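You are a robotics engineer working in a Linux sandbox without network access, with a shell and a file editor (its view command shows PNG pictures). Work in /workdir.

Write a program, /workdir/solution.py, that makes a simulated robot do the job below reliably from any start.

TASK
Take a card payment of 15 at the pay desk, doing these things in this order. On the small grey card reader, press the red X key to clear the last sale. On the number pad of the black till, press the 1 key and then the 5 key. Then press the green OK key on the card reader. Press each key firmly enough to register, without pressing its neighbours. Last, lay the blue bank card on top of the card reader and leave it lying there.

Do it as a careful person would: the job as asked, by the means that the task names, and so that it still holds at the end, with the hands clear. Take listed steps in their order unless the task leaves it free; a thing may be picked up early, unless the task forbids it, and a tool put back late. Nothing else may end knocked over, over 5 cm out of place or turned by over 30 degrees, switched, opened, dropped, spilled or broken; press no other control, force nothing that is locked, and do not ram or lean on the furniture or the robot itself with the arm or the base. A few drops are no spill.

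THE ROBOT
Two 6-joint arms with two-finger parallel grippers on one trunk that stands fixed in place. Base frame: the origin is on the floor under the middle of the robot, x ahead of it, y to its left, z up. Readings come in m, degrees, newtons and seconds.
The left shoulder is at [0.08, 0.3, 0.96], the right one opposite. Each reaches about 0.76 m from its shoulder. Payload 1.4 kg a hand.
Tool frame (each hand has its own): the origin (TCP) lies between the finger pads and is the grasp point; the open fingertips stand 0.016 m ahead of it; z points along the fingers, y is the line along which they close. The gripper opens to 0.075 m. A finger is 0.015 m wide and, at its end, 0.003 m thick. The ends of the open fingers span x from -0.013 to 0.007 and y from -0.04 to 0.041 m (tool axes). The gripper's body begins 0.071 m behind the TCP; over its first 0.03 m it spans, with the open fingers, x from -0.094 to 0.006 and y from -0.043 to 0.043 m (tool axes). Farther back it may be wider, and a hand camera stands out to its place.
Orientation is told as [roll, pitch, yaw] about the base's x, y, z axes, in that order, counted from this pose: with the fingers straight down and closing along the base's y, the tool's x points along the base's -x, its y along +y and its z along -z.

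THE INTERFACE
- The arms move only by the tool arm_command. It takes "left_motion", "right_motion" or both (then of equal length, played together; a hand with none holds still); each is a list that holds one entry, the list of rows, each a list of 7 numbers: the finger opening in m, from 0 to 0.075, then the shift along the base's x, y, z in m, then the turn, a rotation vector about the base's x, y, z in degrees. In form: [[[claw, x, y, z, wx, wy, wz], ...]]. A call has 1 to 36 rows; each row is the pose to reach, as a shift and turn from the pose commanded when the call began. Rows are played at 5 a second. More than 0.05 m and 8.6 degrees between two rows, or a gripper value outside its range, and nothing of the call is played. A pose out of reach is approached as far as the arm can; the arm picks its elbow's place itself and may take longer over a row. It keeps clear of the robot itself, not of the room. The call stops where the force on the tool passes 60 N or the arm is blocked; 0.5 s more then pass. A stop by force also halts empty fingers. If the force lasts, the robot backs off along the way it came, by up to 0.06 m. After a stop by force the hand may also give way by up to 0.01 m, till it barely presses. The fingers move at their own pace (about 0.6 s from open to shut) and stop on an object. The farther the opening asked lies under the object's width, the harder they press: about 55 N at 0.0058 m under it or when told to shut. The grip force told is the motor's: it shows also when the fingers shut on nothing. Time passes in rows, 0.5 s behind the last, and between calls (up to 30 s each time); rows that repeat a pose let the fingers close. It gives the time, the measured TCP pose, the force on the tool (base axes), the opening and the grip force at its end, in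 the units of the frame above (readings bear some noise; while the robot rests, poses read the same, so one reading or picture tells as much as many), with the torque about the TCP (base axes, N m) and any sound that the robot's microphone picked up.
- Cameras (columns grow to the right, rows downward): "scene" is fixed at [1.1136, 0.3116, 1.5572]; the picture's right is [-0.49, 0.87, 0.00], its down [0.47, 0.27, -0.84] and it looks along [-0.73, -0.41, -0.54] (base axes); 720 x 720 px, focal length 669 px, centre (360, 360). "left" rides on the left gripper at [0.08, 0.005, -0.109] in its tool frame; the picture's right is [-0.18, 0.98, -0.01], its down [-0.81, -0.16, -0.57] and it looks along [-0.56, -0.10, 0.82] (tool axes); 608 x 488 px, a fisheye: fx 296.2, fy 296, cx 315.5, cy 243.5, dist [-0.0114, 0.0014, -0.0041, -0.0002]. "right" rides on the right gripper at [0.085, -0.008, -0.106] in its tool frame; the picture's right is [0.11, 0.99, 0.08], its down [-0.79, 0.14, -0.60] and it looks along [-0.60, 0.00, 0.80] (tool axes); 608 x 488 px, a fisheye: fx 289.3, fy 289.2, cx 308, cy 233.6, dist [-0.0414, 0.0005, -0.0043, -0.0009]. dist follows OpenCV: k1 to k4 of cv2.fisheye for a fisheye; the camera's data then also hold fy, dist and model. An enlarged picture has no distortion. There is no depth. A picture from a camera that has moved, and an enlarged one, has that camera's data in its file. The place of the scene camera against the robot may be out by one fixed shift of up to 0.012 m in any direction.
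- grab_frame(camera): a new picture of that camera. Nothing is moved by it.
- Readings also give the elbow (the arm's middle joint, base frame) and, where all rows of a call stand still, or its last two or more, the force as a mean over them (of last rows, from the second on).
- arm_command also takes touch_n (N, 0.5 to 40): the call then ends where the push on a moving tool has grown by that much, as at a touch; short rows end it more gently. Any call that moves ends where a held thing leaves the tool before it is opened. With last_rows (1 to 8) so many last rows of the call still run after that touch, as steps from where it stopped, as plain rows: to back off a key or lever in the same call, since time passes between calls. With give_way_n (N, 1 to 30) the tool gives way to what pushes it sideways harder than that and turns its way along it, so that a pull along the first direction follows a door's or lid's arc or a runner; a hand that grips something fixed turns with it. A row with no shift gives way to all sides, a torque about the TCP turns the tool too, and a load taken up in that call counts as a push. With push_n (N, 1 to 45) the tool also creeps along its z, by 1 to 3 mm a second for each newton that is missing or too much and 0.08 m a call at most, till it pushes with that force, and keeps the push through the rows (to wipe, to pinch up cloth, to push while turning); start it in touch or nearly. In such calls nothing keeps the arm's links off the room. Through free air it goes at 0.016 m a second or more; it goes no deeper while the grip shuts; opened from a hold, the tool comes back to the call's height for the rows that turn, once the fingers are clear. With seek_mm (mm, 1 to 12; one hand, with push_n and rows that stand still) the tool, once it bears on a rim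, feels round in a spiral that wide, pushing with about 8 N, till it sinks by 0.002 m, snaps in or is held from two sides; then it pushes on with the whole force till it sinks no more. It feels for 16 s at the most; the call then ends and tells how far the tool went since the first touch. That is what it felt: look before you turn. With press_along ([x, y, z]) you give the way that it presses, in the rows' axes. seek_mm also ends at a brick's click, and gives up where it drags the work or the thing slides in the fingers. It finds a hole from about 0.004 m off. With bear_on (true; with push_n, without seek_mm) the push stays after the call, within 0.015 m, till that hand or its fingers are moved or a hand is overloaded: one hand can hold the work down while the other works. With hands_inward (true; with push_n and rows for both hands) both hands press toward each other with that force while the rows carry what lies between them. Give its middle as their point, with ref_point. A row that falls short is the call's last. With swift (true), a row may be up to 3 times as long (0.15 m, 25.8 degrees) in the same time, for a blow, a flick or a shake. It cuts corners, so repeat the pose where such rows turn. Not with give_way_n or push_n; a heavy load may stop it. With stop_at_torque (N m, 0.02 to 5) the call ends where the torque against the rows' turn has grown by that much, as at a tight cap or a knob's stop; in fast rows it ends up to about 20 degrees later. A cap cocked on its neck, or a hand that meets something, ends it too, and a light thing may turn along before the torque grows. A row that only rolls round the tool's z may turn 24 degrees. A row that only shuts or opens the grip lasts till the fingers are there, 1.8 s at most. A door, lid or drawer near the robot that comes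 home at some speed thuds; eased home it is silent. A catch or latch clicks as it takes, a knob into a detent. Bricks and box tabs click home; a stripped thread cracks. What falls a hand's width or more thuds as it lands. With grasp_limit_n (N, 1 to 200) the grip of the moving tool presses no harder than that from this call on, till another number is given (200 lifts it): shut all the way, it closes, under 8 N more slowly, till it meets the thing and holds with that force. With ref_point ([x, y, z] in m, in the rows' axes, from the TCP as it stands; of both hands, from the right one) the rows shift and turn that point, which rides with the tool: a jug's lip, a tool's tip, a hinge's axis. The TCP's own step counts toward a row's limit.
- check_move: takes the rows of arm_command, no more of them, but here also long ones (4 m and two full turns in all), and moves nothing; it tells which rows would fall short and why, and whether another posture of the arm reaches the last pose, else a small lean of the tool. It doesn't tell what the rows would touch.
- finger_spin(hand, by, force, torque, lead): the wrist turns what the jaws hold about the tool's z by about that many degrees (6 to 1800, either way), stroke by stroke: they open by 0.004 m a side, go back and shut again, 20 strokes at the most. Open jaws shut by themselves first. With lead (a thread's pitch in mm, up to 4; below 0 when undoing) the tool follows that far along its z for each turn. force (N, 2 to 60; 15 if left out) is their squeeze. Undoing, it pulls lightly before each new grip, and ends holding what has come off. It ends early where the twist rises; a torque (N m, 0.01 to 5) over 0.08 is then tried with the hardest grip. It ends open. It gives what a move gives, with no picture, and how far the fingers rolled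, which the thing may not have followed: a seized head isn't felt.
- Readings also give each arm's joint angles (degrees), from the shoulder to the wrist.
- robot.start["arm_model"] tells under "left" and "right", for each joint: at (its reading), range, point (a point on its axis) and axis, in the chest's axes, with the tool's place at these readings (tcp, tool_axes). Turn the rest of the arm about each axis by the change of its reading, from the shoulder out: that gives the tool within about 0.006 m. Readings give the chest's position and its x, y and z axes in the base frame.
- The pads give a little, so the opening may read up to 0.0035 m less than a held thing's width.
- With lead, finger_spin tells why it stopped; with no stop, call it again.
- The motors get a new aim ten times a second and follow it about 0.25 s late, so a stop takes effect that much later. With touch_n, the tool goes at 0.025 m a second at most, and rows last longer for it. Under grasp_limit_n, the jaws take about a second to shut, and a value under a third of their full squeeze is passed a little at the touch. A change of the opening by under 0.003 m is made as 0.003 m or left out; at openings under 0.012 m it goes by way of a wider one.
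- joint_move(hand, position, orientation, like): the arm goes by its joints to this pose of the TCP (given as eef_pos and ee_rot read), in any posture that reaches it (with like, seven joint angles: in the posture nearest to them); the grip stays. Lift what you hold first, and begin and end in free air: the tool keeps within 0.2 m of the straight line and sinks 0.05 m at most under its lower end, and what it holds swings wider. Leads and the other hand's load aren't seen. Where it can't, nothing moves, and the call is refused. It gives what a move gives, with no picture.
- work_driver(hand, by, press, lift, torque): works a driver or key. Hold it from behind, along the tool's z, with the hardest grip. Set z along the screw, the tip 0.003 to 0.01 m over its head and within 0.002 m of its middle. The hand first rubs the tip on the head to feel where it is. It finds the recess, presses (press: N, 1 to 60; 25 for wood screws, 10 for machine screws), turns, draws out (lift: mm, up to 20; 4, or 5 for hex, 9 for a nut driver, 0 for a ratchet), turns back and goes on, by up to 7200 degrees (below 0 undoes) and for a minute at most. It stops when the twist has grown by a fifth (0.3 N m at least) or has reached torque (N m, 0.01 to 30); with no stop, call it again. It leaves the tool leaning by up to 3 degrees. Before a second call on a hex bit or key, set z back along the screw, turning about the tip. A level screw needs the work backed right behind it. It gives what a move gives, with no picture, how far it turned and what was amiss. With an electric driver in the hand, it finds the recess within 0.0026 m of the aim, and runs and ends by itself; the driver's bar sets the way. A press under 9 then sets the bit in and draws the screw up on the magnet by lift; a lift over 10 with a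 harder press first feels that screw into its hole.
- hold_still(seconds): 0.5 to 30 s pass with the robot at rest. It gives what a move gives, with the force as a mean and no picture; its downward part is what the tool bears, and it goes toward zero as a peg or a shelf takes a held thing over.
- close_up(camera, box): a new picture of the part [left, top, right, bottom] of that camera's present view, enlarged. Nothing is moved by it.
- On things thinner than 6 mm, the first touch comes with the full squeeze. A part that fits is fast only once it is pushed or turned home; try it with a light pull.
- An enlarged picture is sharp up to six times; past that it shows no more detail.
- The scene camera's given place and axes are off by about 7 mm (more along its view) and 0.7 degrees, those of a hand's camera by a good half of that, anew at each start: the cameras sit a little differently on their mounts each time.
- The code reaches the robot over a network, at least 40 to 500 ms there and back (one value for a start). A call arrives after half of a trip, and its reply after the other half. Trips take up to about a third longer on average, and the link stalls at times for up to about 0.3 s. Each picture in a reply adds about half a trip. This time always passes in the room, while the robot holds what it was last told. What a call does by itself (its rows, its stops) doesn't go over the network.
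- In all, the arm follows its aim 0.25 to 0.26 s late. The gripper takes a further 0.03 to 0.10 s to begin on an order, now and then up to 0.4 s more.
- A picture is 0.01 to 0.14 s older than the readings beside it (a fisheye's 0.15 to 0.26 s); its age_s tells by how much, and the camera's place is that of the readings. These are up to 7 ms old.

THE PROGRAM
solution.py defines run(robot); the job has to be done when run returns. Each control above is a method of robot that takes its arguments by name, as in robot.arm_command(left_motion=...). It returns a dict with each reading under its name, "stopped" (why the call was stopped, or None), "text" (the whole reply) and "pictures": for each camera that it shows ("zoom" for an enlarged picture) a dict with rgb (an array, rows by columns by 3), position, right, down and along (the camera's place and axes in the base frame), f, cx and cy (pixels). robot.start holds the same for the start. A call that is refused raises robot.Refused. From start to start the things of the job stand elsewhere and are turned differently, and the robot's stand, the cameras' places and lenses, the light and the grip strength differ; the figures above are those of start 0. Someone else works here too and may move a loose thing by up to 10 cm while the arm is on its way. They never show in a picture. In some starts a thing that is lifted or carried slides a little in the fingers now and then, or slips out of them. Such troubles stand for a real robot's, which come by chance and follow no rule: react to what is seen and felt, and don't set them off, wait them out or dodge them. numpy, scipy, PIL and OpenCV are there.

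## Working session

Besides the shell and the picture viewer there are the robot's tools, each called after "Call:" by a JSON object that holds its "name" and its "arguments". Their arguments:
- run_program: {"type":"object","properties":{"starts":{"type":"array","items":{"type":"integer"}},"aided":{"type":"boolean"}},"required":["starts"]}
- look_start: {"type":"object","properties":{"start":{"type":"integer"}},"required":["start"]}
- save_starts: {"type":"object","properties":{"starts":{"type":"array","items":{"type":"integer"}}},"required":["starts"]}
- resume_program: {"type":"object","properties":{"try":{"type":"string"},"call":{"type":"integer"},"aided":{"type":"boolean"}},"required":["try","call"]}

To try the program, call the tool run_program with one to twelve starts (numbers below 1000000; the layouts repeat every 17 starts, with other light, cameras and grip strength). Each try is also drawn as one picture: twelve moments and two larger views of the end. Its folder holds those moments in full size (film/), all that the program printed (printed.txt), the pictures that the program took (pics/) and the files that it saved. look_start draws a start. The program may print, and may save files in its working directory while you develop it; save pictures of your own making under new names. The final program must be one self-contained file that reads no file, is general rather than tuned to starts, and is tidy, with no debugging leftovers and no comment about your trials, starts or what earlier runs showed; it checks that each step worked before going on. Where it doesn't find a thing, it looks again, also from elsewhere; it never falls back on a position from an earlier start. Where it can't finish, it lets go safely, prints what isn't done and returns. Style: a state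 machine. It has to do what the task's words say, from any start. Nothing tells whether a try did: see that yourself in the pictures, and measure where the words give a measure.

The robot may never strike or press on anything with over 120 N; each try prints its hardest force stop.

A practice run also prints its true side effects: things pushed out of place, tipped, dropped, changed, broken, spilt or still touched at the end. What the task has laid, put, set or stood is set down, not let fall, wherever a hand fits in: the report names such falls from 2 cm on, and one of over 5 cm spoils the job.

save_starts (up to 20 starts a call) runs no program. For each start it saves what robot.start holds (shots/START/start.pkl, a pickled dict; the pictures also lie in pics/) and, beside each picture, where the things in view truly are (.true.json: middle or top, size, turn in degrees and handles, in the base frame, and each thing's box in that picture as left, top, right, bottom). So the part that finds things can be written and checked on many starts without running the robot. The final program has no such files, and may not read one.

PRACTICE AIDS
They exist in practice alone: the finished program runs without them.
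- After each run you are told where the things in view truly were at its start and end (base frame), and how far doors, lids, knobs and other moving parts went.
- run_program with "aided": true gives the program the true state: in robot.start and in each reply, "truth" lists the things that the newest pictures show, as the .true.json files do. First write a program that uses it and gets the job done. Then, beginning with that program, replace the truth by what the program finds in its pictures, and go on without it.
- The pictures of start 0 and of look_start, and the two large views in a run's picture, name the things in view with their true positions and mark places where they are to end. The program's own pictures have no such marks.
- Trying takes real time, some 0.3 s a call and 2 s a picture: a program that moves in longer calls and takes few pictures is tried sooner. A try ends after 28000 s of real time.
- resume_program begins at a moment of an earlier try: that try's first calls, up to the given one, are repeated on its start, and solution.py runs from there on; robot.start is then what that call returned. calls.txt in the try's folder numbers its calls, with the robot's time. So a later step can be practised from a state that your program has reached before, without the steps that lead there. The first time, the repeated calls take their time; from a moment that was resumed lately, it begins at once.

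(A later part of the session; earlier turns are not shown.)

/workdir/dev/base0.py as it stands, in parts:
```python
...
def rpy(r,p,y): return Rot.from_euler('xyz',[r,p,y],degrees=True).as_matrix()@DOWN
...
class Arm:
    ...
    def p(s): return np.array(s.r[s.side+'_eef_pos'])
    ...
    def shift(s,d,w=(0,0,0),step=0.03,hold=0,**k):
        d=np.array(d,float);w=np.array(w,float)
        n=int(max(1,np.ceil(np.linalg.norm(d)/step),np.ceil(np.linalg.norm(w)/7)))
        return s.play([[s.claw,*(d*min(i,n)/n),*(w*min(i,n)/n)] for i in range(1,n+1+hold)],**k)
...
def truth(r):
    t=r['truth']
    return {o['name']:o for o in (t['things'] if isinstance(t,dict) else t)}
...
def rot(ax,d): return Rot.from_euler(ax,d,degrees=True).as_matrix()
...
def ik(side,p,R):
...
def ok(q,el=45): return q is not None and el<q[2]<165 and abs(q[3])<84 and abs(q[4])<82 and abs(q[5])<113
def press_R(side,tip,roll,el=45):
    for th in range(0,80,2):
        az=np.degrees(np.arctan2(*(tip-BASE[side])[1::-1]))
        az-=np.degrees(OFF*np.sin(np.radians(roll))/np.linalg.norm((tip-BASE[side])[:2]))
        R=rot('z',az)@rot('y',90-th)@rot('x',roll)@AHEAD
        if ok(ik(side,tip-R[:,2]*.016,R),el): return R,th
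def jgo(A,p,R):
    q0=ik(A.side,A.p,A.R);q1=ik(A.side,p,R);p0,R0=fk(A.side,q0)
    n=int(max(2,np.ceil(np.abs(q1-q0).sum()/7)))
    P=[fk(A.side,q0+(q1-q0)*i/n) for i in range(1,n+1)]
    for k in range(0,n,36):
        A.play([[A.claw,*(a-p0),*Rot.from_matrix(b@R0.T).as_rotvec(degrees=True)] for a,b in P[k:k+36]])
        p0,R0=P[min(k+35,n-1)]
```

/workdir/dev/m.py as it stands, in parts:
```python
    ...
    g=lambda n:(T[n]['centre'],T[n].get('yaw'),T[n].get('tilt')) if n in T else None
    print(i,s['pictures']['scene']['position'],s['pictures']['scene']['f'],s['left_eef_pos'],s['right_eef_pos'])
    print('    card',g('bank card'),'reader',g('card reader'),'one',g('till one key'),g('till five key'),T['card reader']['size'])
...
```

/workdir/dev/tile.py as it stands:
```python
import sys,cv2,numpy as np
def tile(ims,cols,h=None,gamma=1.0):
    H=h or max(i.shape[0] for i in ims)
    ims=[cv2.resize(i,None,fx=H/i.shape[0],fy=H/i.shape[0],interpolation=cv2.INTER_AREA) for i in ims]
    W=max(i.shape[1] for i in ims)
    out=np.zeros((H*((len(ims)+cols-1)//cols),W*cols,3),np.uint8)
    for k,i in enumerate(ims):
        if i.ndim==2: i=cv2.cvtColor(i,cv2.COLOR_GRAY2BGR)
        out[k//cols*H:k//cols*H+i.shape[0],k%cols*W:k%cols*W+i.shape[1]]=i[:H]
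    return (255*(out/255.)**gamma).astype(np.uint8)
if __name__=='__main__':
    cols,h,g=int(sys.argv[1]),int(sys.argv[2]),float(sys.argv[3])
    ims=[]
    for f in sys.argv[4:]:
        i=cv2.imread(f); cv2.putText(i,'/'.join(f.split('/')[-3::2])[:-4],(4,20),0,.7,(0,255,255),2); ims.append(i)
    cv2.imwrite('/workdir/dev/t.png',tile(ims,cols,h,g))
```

Call:
{"name": "run_program", "arguments": {"starts": [10,6], "aided": true}}

```text
start 10: the program ran to its end; ended at 2 s after 3 calls; force stops 0; side effects: none; picture: runs/004_start10/film.png
truly, at the start (base frame, m): card reader cancel key middle [0.427, -0.095, 0.926], slid to -0.0 (shut 0.0, open 0.002); till one key middle [0.678, -0.281, 1.063], slid to -0.0 (shut 0.0, open 0.002); till five key middle [0.703, -0.303, 1.07], slid to -0.0 (shut 0.0, open 0.002); card reader enter key middle [0.446, -0.122, 0.926], slid to -0.0 (shut 0.0, open 0.002); bank card middle [0.411, 0.172, 0.902], turned -65.0 degrees; card reader middle [0.497, -0.066, 0.928], turned -55.0 degrees; salad token middle [0.308, 0.536, 0.904], turned 148.0 degrees; salad token middle [0.352, 0.436, 0.904], turned -53.0 degrees; salad token middle [0.396, 0.525, 0.904], turned 175.0 degrees; salad token middle [0.41, 0.417, 0.904], turned 157.0 degrees; salad token middle [0.374, 0.316, 0.904], turned 124.0 degrees; card reader five key middle [0.463, -0.089, 0.932], slid to -0.0 (shut 0.0, open 0.002); index card middle [0.476, 0.451, 0.903], turned -83.0 degrees; grow kit middle [0.502, -0.149, 0.624], turned -88.0 degrees; grow kit middle [0.575, -0.315, 0.624], turned -78.0 degrees; bags drawer middle [0.417, 0.534, 0.706], slid to 0.0617 (shut 0.0, open 0.334)
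truly, at the end (base frame, m): card reader cancel key middle [0.427, -0.095, 0.926], slid to -0.0 (shut 0.0, open 0.002); till one key middle [0.678, -0.281, 1.063], slid to -0.0 (shut 0.0, open 0.002); till five key middle [0.703, -0.303, 1.07], slid to -0.0 (shut 0.0, open 0.002); card reader enter key middle [0.446, -0.122, 0.926], slid to -0.0 (shut 0.0, open 0.002); bank card middle [0.411, 0.172, 0.902], turned -65.0 degrees; card reader middle [0.497, -0.066, 0.928], turned -55.0 degrees; salad token middle [0.308, 0.536, 0.904], turned 148.0 degrees; salad token middle [0.352, 0.436, 0.904], turned -53.0 degrees; salad token middle [0.396, 0.525, 0.904], turned 175.0 degrees; salad token middle [0.41, 0.417, 0.904], turned 157.0 degrees; salad token middle [0.374, 0.316, 0.904], turned 124.0 degrees; card reader five key middle [0.463, -0.089, 0.932], slid to -0.0 (shut 0.0, open 0.002); index card middle [0.476, 0.451, 0.903], turned -83.0 degrees; grow kit middle [0.502, -0.149, 0.624], turned -88.0 degrees; grow kit middle [0.575, -0.315, 0.624], turned -78.0 degrees; bags drawer middle [0.417, 0.534, 0.706], slid to 0.0617 (shut 0.0, open 0.334)
truly, parts that move: card reader cancel key slides from 0 (shut) to 2 (open) mm: -0 at the start, -0 to -0 on the way, -0 at the end; till one key slides from 0 (shut) to 2 (open) mm: -0 at the start, -0 to -0 on the way, -0 at the end; till five key slides from 0 (shut) to 2 (open) mm: -0 at the start, -0 to -0 on the way, -0 at the end; card reader enter key slides from 0 (shut) to 2 (open) mm: -0 at the start, -0 to -0 on the way, -0 at the end; card reader five key slides from 0 (shut) to 2 (open) mm: -0 at the start, -0 to -0 on the way, -0 at the end; bags drawer slides from 0 (shut) to 334 (open) mm: 61.7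 at the start, 61.7 to 61.7 on the way, 61.7 at the end
4.11 times; it has an f, cx and cy of its own
2.51 times; it has an f, cx and cy of its own
7.35 times; it has an f, cx and cy of its own

start 6: the program ran to its end; ended at 0 s after 3 calls; force stops 0; side effects: none; picture: runs/004_start6/film.png
truly, at the start (base frame, m): card reader cancel key middle [0.494, 0.194, 0.92], slid to -0.0 (shut 0.0, open 0.002); till one key middle [0.658, -0.212, 1.056], slid to -0.0 (shut 0.0, open 0.002); till five key middle [0.683, -0.234, 1.064], slid to -0.0 (shut 0.0, open 0.002); card reader enter key middle [0.461, 0.199, 0.92], slid to -0.0 (shut 0.0, open 0.002); bank card middle [0.332, 0.304, 0.896], turned -164.0 degrees; card reader middle [0.466, 0.124, 0.922], turned 171.0 degrees; salad token middle [0.322, 0.401, 0.898], turned 120.0 degrees; salad token middle [0.327, 0.544, 0.898], turned 162.0 degrees; salad token middle [0.414, 0.511, 0.898], turned -67.0 degrees; salad token middle [0.31, 0.659, 0.898], turned -76.0 degrees; salad token middle [0.445, 0.412, 0.898], turned 164.0 degrees; grow kit middle [0.49, -0.382, 0.619], turned -76.0 degrees; grow kit middle [0.45, -0.082, 0.619], turned -82.0 degrees; index card middle [0.489, 0.702, 0.897], turned -89.0 degrees; grow kit middle [0.581, -0.253, 0.619], turned -37.0 degrees; till cash key middle [0.65, -0.358, 1.049], slid to -0.0 (shut 0.0, open 0.002)
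truly, at the end (base frame, m): card reader cancel key middle [0.494, 0.194, 0.92], slid to -0.0 (shut 0.0, open 0.002); till one key middle [0.658, -0.212, 1.056], slid to -0.0 (shut 0.0, open 0.002); till five key middle [0.683, -0.234, 1.064], slid to -0.0 (shut 0.0, open 0.002); card reader enter key middle [0.461, 0.199, 0.92], slid to -0.0 (shut 0.0, open 0.002); bank card middle [0.332, 0.304, 0.896], turned -164.0 degrees; card reader middle [0.466, 0.124, 0.922], turned 171.0 degrees; salad token middle [0.322, 0.401, 0.898], turned 120.0 degrees; salad token middle [0.327, 0.544, 0.898], turned 162.0 degrees; salad token middle [0.414, 0.511, 0.898], turned -67.0 degrees; salad token middle [0.31, 0.659, 0.898], turned -76.0 degrees; salad token middle [0.445, 0.412, 0.898], turned 164.0 degrees; grow kit middle [0.49, -0.382, 0.619], turned -76.0 degrees; grow kit middle [0.45, -0.082, 0.619], turned -82.0 degrees; index card middle [0.489, 0.702, 0.897], turned -89.0 degrees; grow kit middle [0.581, -0.253, 0.619], turned -37.0 degrees; till cash key middle [0.65, -0.358, 1.049], slid to -0.0 (shut 0.0, open 0.002)
truly, parts that move: card reader cancel key slides from 0 (shut) to 2 (open) mm: -0 at the start, -0 to -0 on the way, -0 at the end; till one key slides from 0 (shut) to 2 (open) mm: -0 at the start, -0 to -0 on the way, -0 at the end; till five key slides from 0 (shut) to 2 (open) mm: -0 at the start, -0 to -0 on the way, -0 at the end; card reader enter key slides from 0 (shut) to 2 (open) mm: -0 at the start, -0 to -0 on the way, -0 at the end; till cash key slides from 0 (shut) to 2 (open) mm: -0 at the start, -0 to -0 on the way, -0 at the end
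4.07 times; it has an f, cx and cy of its own
2.03 times; it has an f, cx and cy of its own
8.57 times; it has an f, cx and cy of its own
```

```bash
cd /workdir; cat > dev/rect0.py <<'E'
import sys; sys.path.insert(0,'dev')
from base0 import *
from tile import tile
def proj(c,P):
    d=P-c['position'];z=d@c['along'];return np.stack([c['cx']+c['f']*(d@c['right'])/z,c['cy']+c['f']*(d@c['down'])/z],-1)
def rect(c,o,ex,ey,x0,x1,y0,y1,res):
    X,Y=np.meshgrid(np.arange(x0,x1,res),np.arange(y1,y0,-res))
    uv=proj(c,o+X[...,None]*ex+Y[...,None]*ey).astype(np.float32)-.5
    return cv2.remap(c['rgb'][:,:,::-1],uv[...,0],uv[...,1],cv2.INTER_CUBIC),X,Y
def grid(im,x0,x1,y0,y1,res):
    im=im.copy()
    for x in np.arange(np.ceil(x0*100),x1*100):
        u=int(round((x/100-x0)/res));cv2.putText(im,str(int(x)),(u-5,12),0,.4,(0,255,255))
        for y in np.arange(np.ceil(y0*100),y1*100):
            v=int(round((y1-y/100)/res));cv2.circle(im,(u,v),1,(0,255,255),-1);cv2.putText(im,str(int(y)),(0,v+4),0,.4,(0,255,255))
    return im
S=pickle.load(open('runs/004_start10/S.pkl','rb'));T=S[0]['truth']
R=rot('z',-55)@rot('x',10.8);o=(np.array(T['card reader cancel key']['handles'][0])+T['card reader enter key']['handles'][0])/2
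b=(-.06,.06,-.03,.18,.00022)
for it in range(2):
    im,X,Y=rect(S[0]['pic'],o,R[:,0],R[:,1],*b);f=im.astype(float)
    ms=[(f[...,2]>1.6*f[...,1])&(f[...,2]>1.4*f[...,0])&(f[...,2]>100),(f[...,1]>1.25*f[...,2])&(f[...,1]>70)]
    cs=[np.array([(X[m].min()+X[m].max())/2,(Y[m].min()+Y[m].max())/2]) for m in ms];print(cs,[(np.ptp(X[m]),np.ptp(Y[m])) for m in ms])
    o=o+R[:,:2]@((cs[0]+cs[1])/2)
A=grid(im,*b)
R=rot('z',-90+5)@rot('x',17.7);o=np.array(T['till five key']['handles'][0]);b=(-.06,.15,-.08,.13,.00022)
B=grid(rect(S[1]['pic'],o,R[:,0],R[:,1],*b)[0],*b)
C=pickle.load(open('runs/004_start6/S.pkl','rb'))[0]['pic']['rgb'][150:550,:,::-1]
C=np.vstack([C,S[2]['pic']['rgb'][100:620,:,::-1]])
out=np.hstack([A,cv2.resize(B,(len(A)*2//3,len(A)*2//3)).tolist()+np.zeros((len(A)-len(A)*2//3,len(A)*2//3,3),np.uint8).tolist(),cv2.resize(C,(int(720*len(A)/len(C)),len(A)))]).astype(np.uint8)
cv2.imwrite('dev/t.png',out)
E
python3 dev/rect0.py
```

```text
[array([-0.0212, -0.0113]), array([ 0.0118, -0.011 ])] [(np.float64(0.013419999999999876), np.float64(0.01517999999999986)), (np.float64(0.013419999999999876), np.float64(0.01627999999999985))]
[array([-0.0164, -0.0003]), array([ 0.0164, -0.0001])] [(np.float64(0.013639999999999874), np.float64(0.01517999999999986)), (np.float64(0.013419999999999876), np.float64(0.016059999999999852))]
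```

View /workdir/dev/t.png

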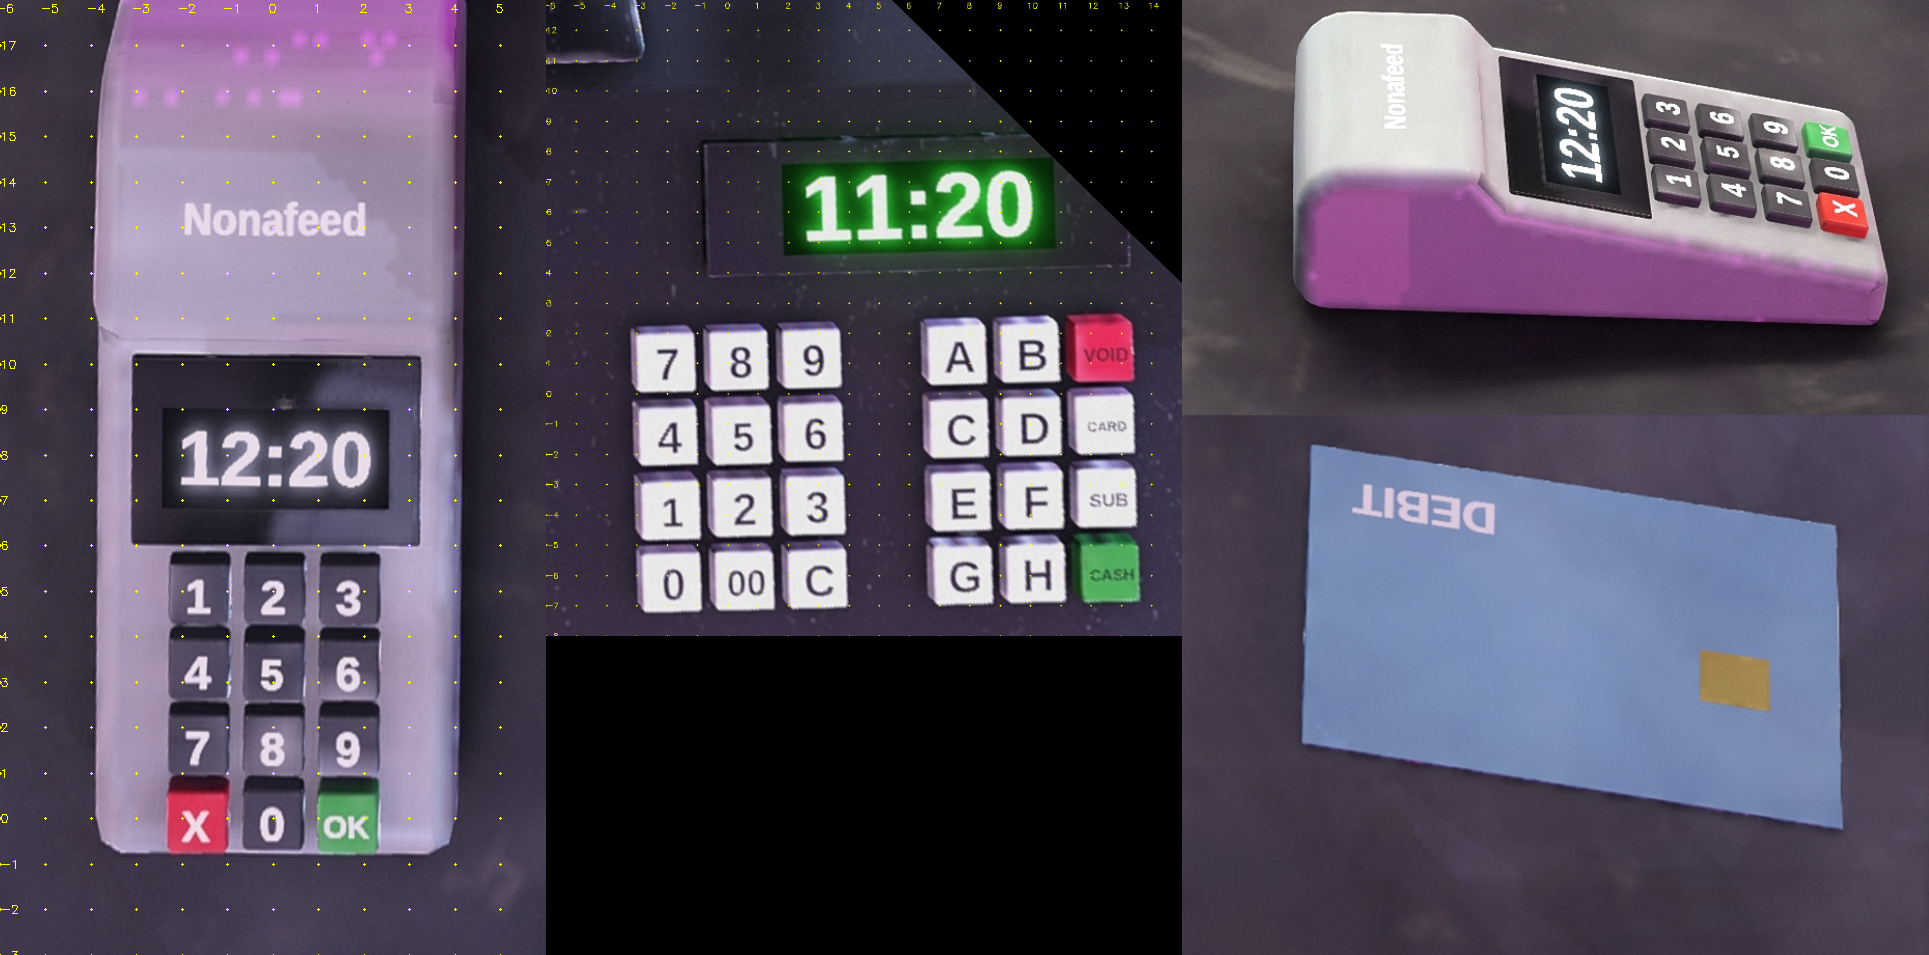

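```bash
cd /workdir; cat dev/base0.py > solution.py; cat >> solution.py <<'E'
def run(robot):
    S=[]
    T=truth(robot.start)
    L=Arm(robot,'left');Rr=Arm(robot,'right')
    def snap(A,tag,box=None):
        r=robot.grab_frame(camera=A.side) if box is None else robot.close_up(camera=A.side,box=box)
        S.append(dict(tag=tag,side=A.side,pic=list(r['pictures'].values())[0],p=A.p,R=A.R,q=A.q,w=A.r[A.side+'_grip_width'],truth=truth(r)))
    def to(A,tip,R):
        jgo(A,np.array(tip)-R[:,2]*.016,R);A.shift([0,0,0])
    for A,sg in((L,1),(Rr,-1)):
        if A.p[2]<1: A.shift([0,0,1.0-A.p[2]])
        to(A,[.21,.3*sg,1.0],rpy(0,0,0))
        for w in(.075,.04,0):
            A.claw=w;A.shift([0,0,0],hold=1);snap(A,'finger',[190,140,430,380])
    tip=np.array([.33,.22,1.13]);R,th=press_R('left',tip,0);to(L,tip,R);snap(L,'look');snap(L,'lookz',[130,30,490,390])
    for name,roll in(('cancel',-90),('enter',90)):
        k=np.array(T[f'card reader {name} key']['handles'][0])
        R,th=press_R('left',k+[0,0,.03],roll,52)
        for tip in (k+[0,0,.05]-R[:,2]*.04,k+[0,0,.025]):
            R2=R if ok(ik('left',tip-R[:,2]*.016,R),35) else press_R('left',tip,roll)[0]
            to(L,tip,R2);snap(L,name,[170,80,450,360])
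        L.shift([0,0,.04]-R[:,2]*.02)
        tip=np.array([.36,.3,1.08]);to(L,tip,press_R('left',tip,0)[0])
    tip=np.array([.42,-.25,1.2]);to(Rr,tip,press_R('right',tip,0)[0]);snap(Rr,'tlook');snap(Rr,'tlookz',[130,30,490,390])
    k=np.array(T['till five key']['handles'][0])
    R,th=press_R('right',k+[0,0,.03],100,48)
    to(Rr,tip,R);snap(Rr,'tlookz',[130,30,490,390])
    for tip in (k+[0,0,.05]-R[:,2]*.04,k+[0,0,.025]):
        to(Rr,tip,R);snap(Rr,'five',[150,40,470,360])
    pickle.dump(S,open('S.pkl','wb'))
E
```

```text
(no output)
```

Call:
{"name": "run_program", "arguments": {"starts": [0,6,7,12,14,16], "aided": true}}

```text
start 0: the program ran to its end; ended at 75 s after 51 calls; force stops 0; side effects: none; picture: runs/005_start0/film.png
truly, at the start (base frame, m): card reader cancel key middle [0.557, -0.003, 0.924], slid to -0.0 (shut 0.0, open 0.002); till one key middle [0.65, -0.27, 1.061], slid to -0.0 (shut 0.0, open 0.002); till five key middle [0.672, -0.295, 1.068], slid to -0.0 (shut 0.0, open 0.002); card reader enter key middle [0.563, 0.029, 0.924], slid to -0.0 (shut 0.0, open 0.002); bank card middle [0.565, 0.144, 0.9], turned -175.0 degrees; card reader middle [0.488, 0.027, 0.926], turned 79.0 degrees; salad token middle [0.461, 0.325, 0.902], turned -66.0 degrees; salad token middle [0.532, 0.382, 0.902], turned -169.0 degrees; salad token middle [0.506, 0.444, 0.902], turned -104.0 degrees; salad token middle [0.506, 0.517, 0.902], turned -148.0 degrees; card reader five key middle [0.528, 0.019, 0.93], slid to -0.0 (shut 0.0, open 0.002); salad token middle [0.428, 0.629, 0.902], turned -131.0 degrees; till cash key middle [0.623, -0.414, 1.053], slid to -0.0 (shut 0.0, open 0.002); index card middle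 [0.603, 0.526, 0.901], turned -46.0 degrees
truly, at the end (base frame, m): card reader cancel key middle [0.557, -0.003, 0.924], slid to -0.0 (shut 0.0, open 0.002); till one key middle [0.65, -0.27, 1.061], slid to -0.0 (shut 0.0, open 0.002); till five key middle [0.672, -0.295, 1.068], slid to -0.0 (shut 0.0, open 0.002); card reader enter key middle [0.563, 0.029, 0.924], slid to -0.0 (shut 0.0, open 0.002); bank card middle [0.565, 0.144, 0.9], turned -175.0 degrees; card reader middle [0.488, 0.027, 0.926], turned 79.0 degrees; till void key middle [0.691, -0.416, 1.075], slid to -0.0 (shut 0.0, open 0.002); till cash key middle [0.623, -0.414, 1.053], slid to -0.0 (shut 0.0, open 0.002); till cash drawer middle [0.674, -0.296, 0.936], slid to 0.0 (shut 0.0, open 0.3); salad token middle [0.461, 0.325, 0.902], turned -66.0 degrees; salad token middle [0.532, 0.382, 0.902], turned -169.0 degrees; salad token middle [0.506, 0.444, 0.902], turned -104.0 degrees; salad token middle [0.506, 0.517, 0.902], turned -148.0 degrees; card reader five key middle [0.528, 0.019, 0.93], slid to -0.0 (shut 0.0, open 0.002); index card middle [0.603, 0.526, 0.901], turned -46.0 degrees; salad token middle [0.428, 0.629, 0.902], turned -131.0 degrees
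truly, parts that move: card reader cancel key slides from 0 (shut) to 2 (open) mm: -0 at the start, -0 to -0 on the way, -0 at the end; till one key slides from 0 (shut) to 2 (open) mm: -0 at the start, -0 to -0 on the way, -0 at the end; till five key slides from 0 (shut) to 2 (open) mm: -0 at the start, -0 to -0 on the way, -0 at the end; card reader enter key slides from 0 (shut) to 2 (open) mm: -0 at the start, -0 to -0 on the way, -0 at the end; card reader five key slides from 0 (shut) to 2 (open) mm: -0 at the start, -0 to -0 on the way, -0 at the end; till cash key slides from 0 (shut) to 2 (open) mm: -0 at the start, -0 to -0 on the way, -0 at the end; till cash drawer slides from 0 (shut) to 300 (open) mm: 0 at the start, 0 to 0 on the way, 0 at the end; till void key slides from 0 (shut) to 2 (open) mm: -0 at the start, -0 to -0 on the way, -0 at the end

start 6: the program ran to its end; ended at 70 s after 52 calls; force stops 0; side effects: none; picture: runs/005_start6/film.png
truly, at the start (base frame, m): card reader cancel key middle [0.494, 0.194, 0.92], slid to -0.0 (shut 0.0, open 0.002); till one key middle [0.658, -0.212, 1.056], slid to -0.0 (shut 0.0, open 0.002); till five key middle [0.683, -0.234, 1.064], slid to -0.0 (shut 0.0, open 0.002); card reader enter key middle [0.461, 0.199, 0.92], slid to -0.0 (shut 0.0, open 0.002); bank card middle [0.332, 0.304, 0.896], turned -164.0 degrees; card reader middle [0.466, 0.124, 0.922], turned 171.0 degrees; salad token middle [0.322, 0.401, 0.898], turned 120.0 degrees; salad token middle [0.327, 0.544, 0.898], turned 162.0 degrees; salad token middle [0.414, 0.511, 0.898], turned -67.0 degrees; salad token middle [0.31, 0.659, 0.898], turned -76.0 degrees; salad token middle [0.445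, 0.412, 0.898], turned 164.0 degrees; grow kit middle [0.49, -0.382, 0.619], turned -76.0 degrees; grow kit middle [0.45, -0.082, 0.619], turned -82.0 degrees; index card middle [0.489, 0.702, 0.897], turned -89.0 degrees; grow kit middle [0.581, -0.253, 0.619], turned -37.0 degrees; till cash key middle [0.65, -0.358, 1.049], slid to -0.0 (shut 0.0, open 0.002)
truly, at the end (base frame, m): card reader cancel key middle [0.494, 0.194, 0.92], slid to -0.0 (shut 0.0, open 0.002); till one key middle [0.658, -0.212, 1.056], slid to -0.0 (shut 0.0, open 0.002); till five key middle [0.683, -0.234, 1.064], slid to -0.0 (shut 0.0, open 0.002); card reader enter key middle [0.461, 0.199, 0.92], slid to -0.0 (shut 0.0, open 0.002); bank card middle [0.332, 0.304, 0.896], turned -164.0 degrees; card reader middle [0.466, 0.124, 0.922], turned 171.0 degrees; till cash key middle [0.65, -0.358, 1.049], slid to -0.0 (shut 0.0, open 0.002); till cash drawer middle [0.685, -0.235, 0.932], slid to 0.0 (shut 0.0, open 0.3); salad token middle [0.322, 0.401, 0.898], turned 120.0 degrees; card reader five key middle [0.472, 0.165, 0.926], slid to -0.0 (shut 0.0, open 0.002); salad token middle [0.445, 0.412, 0.898], turned 164.0 degrees; salad token middle [0.414, 0.511, 0.898], turned -67.0 degrees; salad token middle [0.327, 0.544, 0.898], turned 162.0 degrees; rubber stamp middle [0.679, 0.31, 0.934], turned -109.0 degrees; ink pad middle [0.657, 0.519, 0.903], turned -134.0 degrees
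truly, parts that move: card reader cancel key slides from 0 (shut) to 2 (open) mm: -0 at the start, -0 to -0 on the way, -0 at the end; till one key slides from 0 (shut) to 2 (open) mm: -0 at the start, -0 to -0 on the way, -0 at the end; till five key slides from 0 (shut) to 2 (open) mm: -0 at the start, -0 to -0 on the way, -0 at the end; card reader enter key slides from 0 (shut) to 2 (open) mm: -0 at the start, -0 to -0 on the way, -0 at the end; till cash key slides from 0 (shut) to 2 (open) mm: -0 at the start, -0 to -0 on the way, -0 at the end; card reader five key slides from 0 (shut) to 2 (open) mm: -0 at the start, -0 to -0 on the way, -0 at the end; till cash drawer slides from 0 (shut) to 300 (open) mm: 0 at the start, 0 to 0 on the way, 0 at the end; till void key slides from 0 (shut) to 2 (open) mm: -0 at the start, -0 to -0 on the way, -0 at the end

start 7: the program ran to its end; ended at 75 s after 51 calls; force stops 0; side effects: none; picture: runs/005_start7/film.png
truly, at the start (base frame, m): card reader cancel key middle [0.629, 0.269, 0.923], slid to -0.0 (shut 0.0, open 0.002); till one key middle [0.636, -0.299, 1.06], slid to -0.0 (shut 0.0, open 0.002); till five key middle [0.657, -0.325, 1.067], slid to -0.0 (shut 0.0, open 0.002); card reader enter key middle [0.605, 0.291, 0.923], slid to -0.0 (shut 0.0, open 0.002); bank card middle [0.437, 0.247, 0.899], turned -177.0 degrees; card reader middle [0.568, 0.225, 0.925], turned 138.0 degrees; salad token middle [0.423, 0.386, 0.901], turned -6.0 degrees; salad token middle [0.414, 0.471, 0.901], turned -70.0 degrees; salad token middle [0.509, 0.385, 0.901], turned -154.0 degrees; card reader five key middle [0.595, 0.256, 0.93], slid to -0.0 (shut 0.0, open 0.002); salad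 token middle [0.545, 0.506, 0.901], turned -107.0 degrees; till cash key middle [0.605, -0.442, 1.053], slid to -0.0 (shut 0.0, open 0.002); salad token middle [0.507, 0.607, 0.901], turned -97.0 degrees; till void key middle [0.673, -0.446, 1.074], slid to -0.0 (shut 0.0, open 0.002)
truly, at the end (base frame, m): card reader cancel key middle [0.629, 0.269, 0.923], slid to -0.0 (shut 0.0, open 0.002); till one key middle [0.636, -0.299, 1.06], slid to -0.0 (shut 0.0, open 0.002); till five key middle [0.657, -0.325, 1.067], slid to -0.0 (shut 0.0, open 0.002); card reader enter key middle [0.605, 0.291, 0.923], slid to -0.0 (shut 0.0, open 0.002); bank card middle [0.437, 0.247, 0.899], turned -177.0 degrees; card reader middle [0.568, 0.225, 0.925], turned 138.0 degrees; till void key middle [0.673, -0.446, 1.074], slid to -0.0 (shut 0.0, open 0.002); till cash key middle [0.605, -0.442, 1.053], slid to -0.0 (shut 0.0, open 0.002); till cash drawer middle [0.659, -0.326, 0.935], slid to 0.0 (shut 0.0, open 0.3); salad token middle [0.423, 0.386, 0.901], turned -6.0 degrees; salad token middle [0.509, 0.385, 0.901], turned -154.0 degrees; salad token middle [0.414, 0.471, 0.901], turned -70.0 degrees; card reader five key middle [0.595, 0.256, 0.93], slid to -0.0 (shut 0.0, open 0.002); salad token middle [0.545, 0.506, 0.901], turned -107.0 degrees; salad token middle [0.507, 0.607, 0.901], turned -97.0 degrees; ink pad middle [0.76, 0.426, 0.907], turned -76.0 degrees
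truly, parts that move: card reader cancel key slides from 0 (shut) to 2 (open) mm: -0 at the start, -0 to -0 on the way, -0 at the end; till one key slides from 0 (shut) to 2 (open) mm: -0 at the start, -0 to -0 on the way, -0 at the end; till five key slides from 0 (shut) to 2 (open) mm: -0 at the start, -0 to -0 on the way, -0 at the end; card reader enter key slides from 0 (shut) to 2 (open) mm: -0 at the start, -0 to -0 on the way, -0 at the end; card reader five key slides from 0 (shut) to 2 (open) mm: -0 at the start, -0 to -0 on the way, -0 at the end; till cash key slides from 0 (shut) to 2 (open) mm: -0 at the start, -0 to -0 on the way, -0 at the end; till void key slides from 0 (shut) to 2 (open) mm: -0 at the start, -0 to -0 on the way, -0 at the end; bags drawer slides from 0 (shut) to 334 (open) mm: 0 at the start, 0 to 0 on the way, 0 at the end

start 12: the program ran to its end; ended at 82 s after 53 calls; force stops 0; side effects: none; picture: runs/005_start12/film.png
truly, at the start (base frame, m): card reader cancel key middle [0.664, 0.195, 0.917], slid to -0.0 (shut 0.0, open 0.002); till one key middle [0.672, -0.206, 1.053], slid to -0.0 (shut 0.0, open 0.002); till five key middle [0.694, -0.23, 1.061], slid to -0.0 (shut 0.0, open 0.002); card reader enter key middle [0.631, 0.199, 0.917], slid to -0.0 (shut 0.0, open 0.002); bank card middle [0.479, 0.206, 0.893], turned -139.0 degrees; card reader middle [0.638, 0.124, 0.919], turned 172.0 degrees; salad token middle [0.444, 0.395, 0.895], turned 23.0 degrees; salad token middle [0.506, 0.421, 0.895], turned 170.0 degrees; salad token middle [0.441, 0.533, 0.895], turned 104.0 degrees; salad token middle [0.431, 0.601, 0.895], turned 155.0 degrees; card reader five key middle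 [0.643, 0.165, 0.923], slid to -0.0 (shut 0.0, open 0.002); grow kit middle [0.56, -0.373, 0.608], turned -127.0 degrees; till cash key middle [0.648, -0.35, 1.046], slid to -0.0 (shut 0.0, open 0.002); grow kit middle [0.564, -0.216, 0.608], turned -78.0 degrees; grow kit middle [0.508, 0.117, 0.608], turned -69.0 degrees; till cash drawer middle [0.697, -0.231, 0.929], slid to 0.0 (shut 0.0, open 0.3)
truly, at the end (base frame, m): card reader cancel key middle [0.664, 0.195, 0.917], slid to -0.0 (shut 0.0, open 0.002); till one key middle [0.672, -0.206, 1.053], slid to -0.0 (shut 0.0, open 0.002); till five key middle [0.694, -0.23, 1.061], slid to -0.0 (shut 0.0, open 0.002); card reader enter key middle [0.631, 0.199, 0.917], slid to -0.0 (shut 0.0, open 0.002); bank card middle [0.479, 0.206, 0.893], turned -139.0 degrees; card reader middle [0.638, 0.124, 0.919], turned 172.0 degrees; till void key middle [0.716, -0.35, 1.068], slid to -0.0 (shut 0.0, open 0.002); till cash key middle [0.648, -0.35, 1.046], slid to -0.0 (shut 0.0, open 0.002); till cash drawer middle [0.697, -0.231, 0.929], slid to 0.0 (shut 0.0, open 0.3); salad token middle [0.444, 0.395, 0.895], turned 23.0 degrees; salad token middle [0.506, 0.421, 0.895], turned 170.0 degrees; salad token middle [0.441, 0.533, 0.895], turned 104.0 degrees; card reader five key middle [0.643, 0.165, 0.923], slid to -0.0 (shut 0.0, open 0.002); salad token middle [0.431, 0.601, 0.895], turned 155.0 degrees
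truly, parts that move: card reader cancel key slides from 0 (shut) to 2 (open) mm: -0 at the start, -0 to -0 on the way, -0 at the end; till one key slides from 0 (shut) to 2 (open) mm: -0 at the start, -0 to -0 on the way, -0 at the end; till five key slides from 0 (shut) to 2 (open) mm: -0 at the start, -0 to -0 on the way, -0 at the end; card reader enter key slides from 0 (shut) to 2 (open) mm: -0 at the start, -0 to -0 on the way, -0 at the end; card reader five key slides from 0 (shut) to 2 (open) mm: -0 at the start, -0 to -0 on the way, -0 at the end; till cash key slides from 0 (shut) to 2 (open) mm: -0 at the start, -0 to -0 on the way, -0 at the end; till cash drawer slides from 0 (shut) to 300 (open) mm: 0 at the start, 0 to 0 on the way, 0 at the end; till void key slides from 0 (shut) to 2 (open) mm: -0 at the start, -0 to -0 on the way, -0 at the end

start 14: the program ran to its end; ended at 73 s after 51 calls; force stops 0; side effects: none; picture: runs/005_start14/film.png
truly, at the start (base frame, m): card reader cancel key middle [0.571, 0.039, 0.929], slid to -0.0 (shut 0.0, open 0.002); till one key middle [0.658, -0.279, 1.065], slid to -0.0 (shut 0.0, open 0.002); till five key middle [0.678, -0.305, 1.072], slid to -0.0 (shut 0.0, open 0.002); card reader enter key middle [0.602, 0.026, 0.929], slid to -0.0 (shut 0.0, open 0.002); bank card middle [0.555, 0.282, 0.905], turned -10.0 degrees; card reader middle [0.613, 0.101, 0.931], turned -22.0 degrees; salad token middle [0.496, 0.334, 0.907], turned -84.0 degrees; salad token middle [0.459, 0.448, 0.907], turned -84.0 degrees; salad token middle [0.55, 0.411, 0.907], turned -131.0 degrees; salad token middle [0.526, 0.514, 0.907], turned -107.0 degrees; till cash key middle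 [0.622, -0.421, 1.058], slid to -0.0 (shut 0.0, open 0.002); card reader five key middle [0.598, 0.063, 0.935], slid to -0.0 (shut 0.0, open 0.002); salad token middle [0.592, 0.59, 0.907], turned -147.0 degrees; index card middle [0.654, 0.537, 0.905], turned -124.0 degrees
truly, at the end (base frame, m): card reader cancel key middle [0.571, 0.039, 0.929], slid to -0.0 (shut 0.0, open 0.002); till one key middle [0.658, -0.279, 1.065], slid to -0.0 (shut 0.0, open 0.002); till five key middle [0.678, -0.305, 1.072], slid to -0.0 (shut 0.0, open 0.002); card reader enter key middle [0.602, 0.026, 0.929], slid to -0.0 (shut 0.0, open 0.002); bank card middle [0.555, 0.282, 0.905], turned -10.0 degrees; card reader middle [0.613, 0.101, 0.931], turned -22.0 degrees; till void key middle [0.69, -0.427, 1.08], slid to -0.0 (shut 0.0, open 0.002); till cash key middle [0.622, -0.421, 1.058], slid to -0.0 (shut 0.0, open 0.002); till cash drawer middle [0.68, -0.307, 0.941], slid to 0.0 (shut 0.0, open 0.3); salad token middle [0.496, 0.334, 0.907], turned -84.0 degrees; salad token middle [0.459, 0.448, 0.907], turned -84.0 degrees; salad token middle [0.55, 0.411, 0.907], turned -131.0 degrees; salad token middle [0.526, 0.514, 0.907], turned -107.0 degrees; card reader five key middle [0.598, 0.063, 0.935], slid to -0.0 (shut 0.0, open 0.002); salad token middle [0.592, 0.59, 0.907], turned -147.0 degrees; index card middle [0.654, 0.537, 0.905], turned -124.0 degrees
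truly, parts that move: card reader cancel key slides from 0 (shut) to 2 (open) mm: -0 at the start, -0 to -0 on the way, -0 at the end; till one key slides from 0 (shut) to 2 (open) mm: -0 at the start, -0 to -0 on the way, -0 at the end; till five key slides from 0 (shut) to 2 (open) mm: -0 at the start, -0 to -0 on the way, -0 at the end; card reader enter key slides from 0 (shut) to 2 (open) mm: -0 at the start, -0 to -0 on the way, -0 at the end; till cash key slides from 0 (shut) to 2 (open) mm: -0 at the start, -0 to -0 on the way, -0 at the end; card reader five key slides from 0 (shut) to 2 (open) mm: -0 at the start, -0 to -0 on the way, -0 at the end; till cash drawer slides from 0 (shut) to 300 (open) mm: 0 at the start, 0 to 0 on the way, 0 at the end; till void key slides from 0 (shut) to 2 (open) mm: -0 at the start, -0 to -0 on the way, -0 at the end

start 16: the program ran to its end; ended at 91 s after 52 calls; force stops 0; side effects: none; picture: runs/005_start16/film.png
truly, at the start (base frame, m): card reader cancel key middle [0.502, 0.336, 0.93], slid to -0.0 (shut 0.0, open 0.002); till one key middle [0.647, -0.002, 1.067], slid to -0.0 (shut 0.0, open 0.002); till five key middle [0.671, -0.025, 1.074], slid to -0.0 (shut 0.0, open 0.002); card reader enter key middle [0.481, 0.31, 0.93], slid to -0.0 (shut 0.0, open 0.002); bank card middle [0.347, 0.547, 0.906], turned -117.0 degrees; card reader middle [0.549, 0.277, 0.932], turned -129.0 degrees; salad token middle [0.405, 0.655, 0.908], turned -154.0 degrees; salad token middle [0.457, 0.609, 0.908], turned 40.0 degrees; grow kit middle [0.482, -0.212, 0.626], turned -93.0 degrees; card reader five key middle [0.517, 0.303, 0.936], slid to -0.0 (shut 0.0, open 0.002); salad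 token middle [0.437, 0.727, 0.908], turned -54.0 degrees; salad token middle [0.334, 0.794, 0.908], turned -127.0 degrees; till cash key middle [0.633, -0.148, 1.059], slid to -0.0 (shut 0.0, open 0.002); grow kit middle [0.549, -0.029, 0.626], turned -47.0 degrees; salad token middle [0.439, 0.809, 0.908], turned 172.0 degrees; grow kit middle [0.622, -0.156, 0.626], turned -120.0 degrees
truly, at the end (base frame, m): card reader cancel key middle [0.502, 0.336, 0.93], slid to -0.0 (shut 0.0, open 0.002); till one key middle [0.647, -0.002, 1.067], slid to -0.0 (shut 0.0, open 0.002); till five key middle [0.671, -0.025, 1.074], slid to -0.0 (shut 0.0, open 0.002); card reader enter key middle [0.481, 0.31, 0.93], slid to -0.0 (shut 0.0, open 0.002); bank card middle [0.347, 0.547, 0.906], turned -117.0 degrees; card reader middle [0.549, 0.277, 0.932], turned -129.0 degrees; till void key middle [0.702, -0.143, 1.081], slid to -0.0 (shut 0.0, open 0.002); till cash key middle [0.633, -0.148, 1.059], slid to -0.0 (shut 0.0, open 0.002); till cash drawer middle [0.673, -0.026, 0.942], slid to 0.0 (shut 0.0, open 0.3); card reader five key middle [0.517, 0.303, 0.936], slid to -0.0 (shut 0.0, open 0.002); salad token middle [0.457, 0.609, 0.908], turned 40.0 degrees; rubber stamp middle [0.689, 0.518, 0.944], turned -107.0 degrees
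truly, parts that move: card reader cancel key slides from 0 (shut) to 2 (open) mm: -0 at the start, -0 to -0 on the way, -0 at the end; till one key slides from 0 (shut) to 2 (open) mm: -0 at the start, -0 to -0 on the way, -0 at the end; till five key slides from 0 (shut) to 2 (open) mm: -0 at the start, -0 to -0 on the way, -0 at the end; card reader enter key slides from 0 (shut) to 2 (open) mm: -0 at the start, -0 to -0 on the way, -0 at the end; card reader five key slides from 0 (shut) to 2 (open) mm: -0 at the start, -0 to -0 on the way, -0 at the end; till cash key slides from 0 (shut) to 2 (open) mm: -0 at the start, -0 to -0 on the way, -0 at the end; till cash drawer slides from 0 (shut) to 300 (open) mm: 0 at the start, 0 to 0 on the way, 0 at the end; till void key slides from 0 (shut) to 2 (open) mm: -0 at the start, -0 to -0 on the way, -0 at the end
```

```bash
cd /workdir; cat > dev/show.py <<'E'
import sys; sys.path.insert(0,'dev')
import pickle,glob,cv2
from tile import tile
ims=[]
for n in(6,7,16):
    S=pickle.load(open(f'runs/005_start{n}/S.pkl','rb'))
    ims+=[S[i]['pic']['rgb'][:,:,::-1] for i in (0,5,7,9,11)]
cv2.imwrite('dev/t.png',tile(ims,5,360,.8))
E
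python3 dev/show.py
```

```text
(no output)
```

View /workdir/dev/t.png

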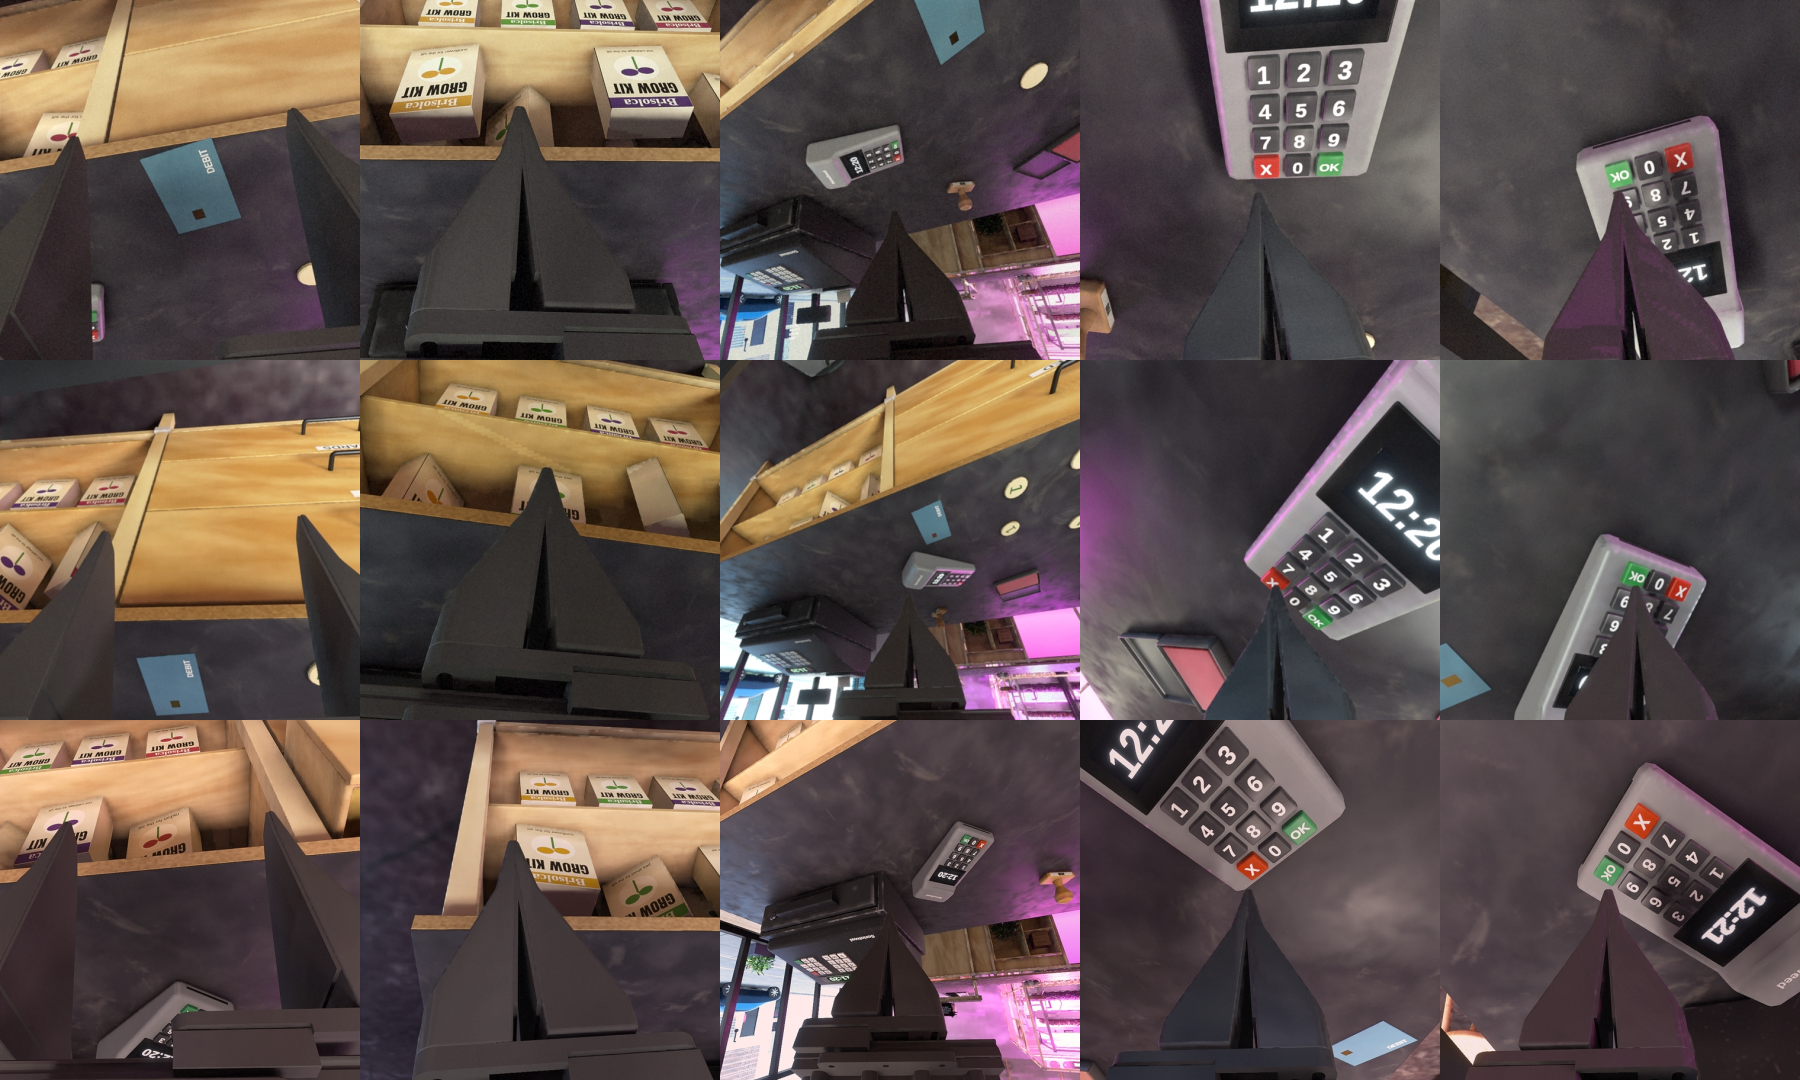

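```bash
cd /workdir; cat > dev/fing.py <<'E'
import sys; sys.path.insert(0,'dev')
from base0 import *
from tile import tile
def proj(c,P):
    d=P-c['position'];z=d@c['along'];return np.stack([c['cx']+c['f']*(d@c['right'])/z,c['cy']+c['f']*(d@c['down'])/z],-1)
ims=[]
for n in(7,12):
    S=pickle.load(open(f'runs/005_start{n}/S.pkl','rb'))
    for i,sg in ((0,-1),(1,-1),(2,0),(1,1),(0,1)):
        s=S[i];res=.0001
        Y,Z=np.meshgrid(np.arange(-.018,.018,res),np.arange(.026,-.024,-res))
        P=np.stack([0*Y+.003,Y+sg*s['w']/2,Z],-1)@s['R'].T+s['p']
        uv=proj(s['pic'],P).astype(np.float32)-.5
        im=cv2.remap(s['pic']['rgb'][:,:,::-1],uv[...,0],uv[...,1],cv2.INTER_CUBIC)
        for y in range(-15,16,5):
            for z in range(-20,26,5): cv2.circle(im,(180+y*10,260-z*10),2 if y==0 and z==0 else 1,(255,255,0),-1)
        ims.append(im);print(s['w'],end=' ')
cv2.imwrite('dev/t.png',tile(ims,5,450,.6))
E
python3 dev/fing.py
```

```text
0.075 0.04 0.0 0.04 0.075 0.075 0.04 0.0 0.04 0.075 
```

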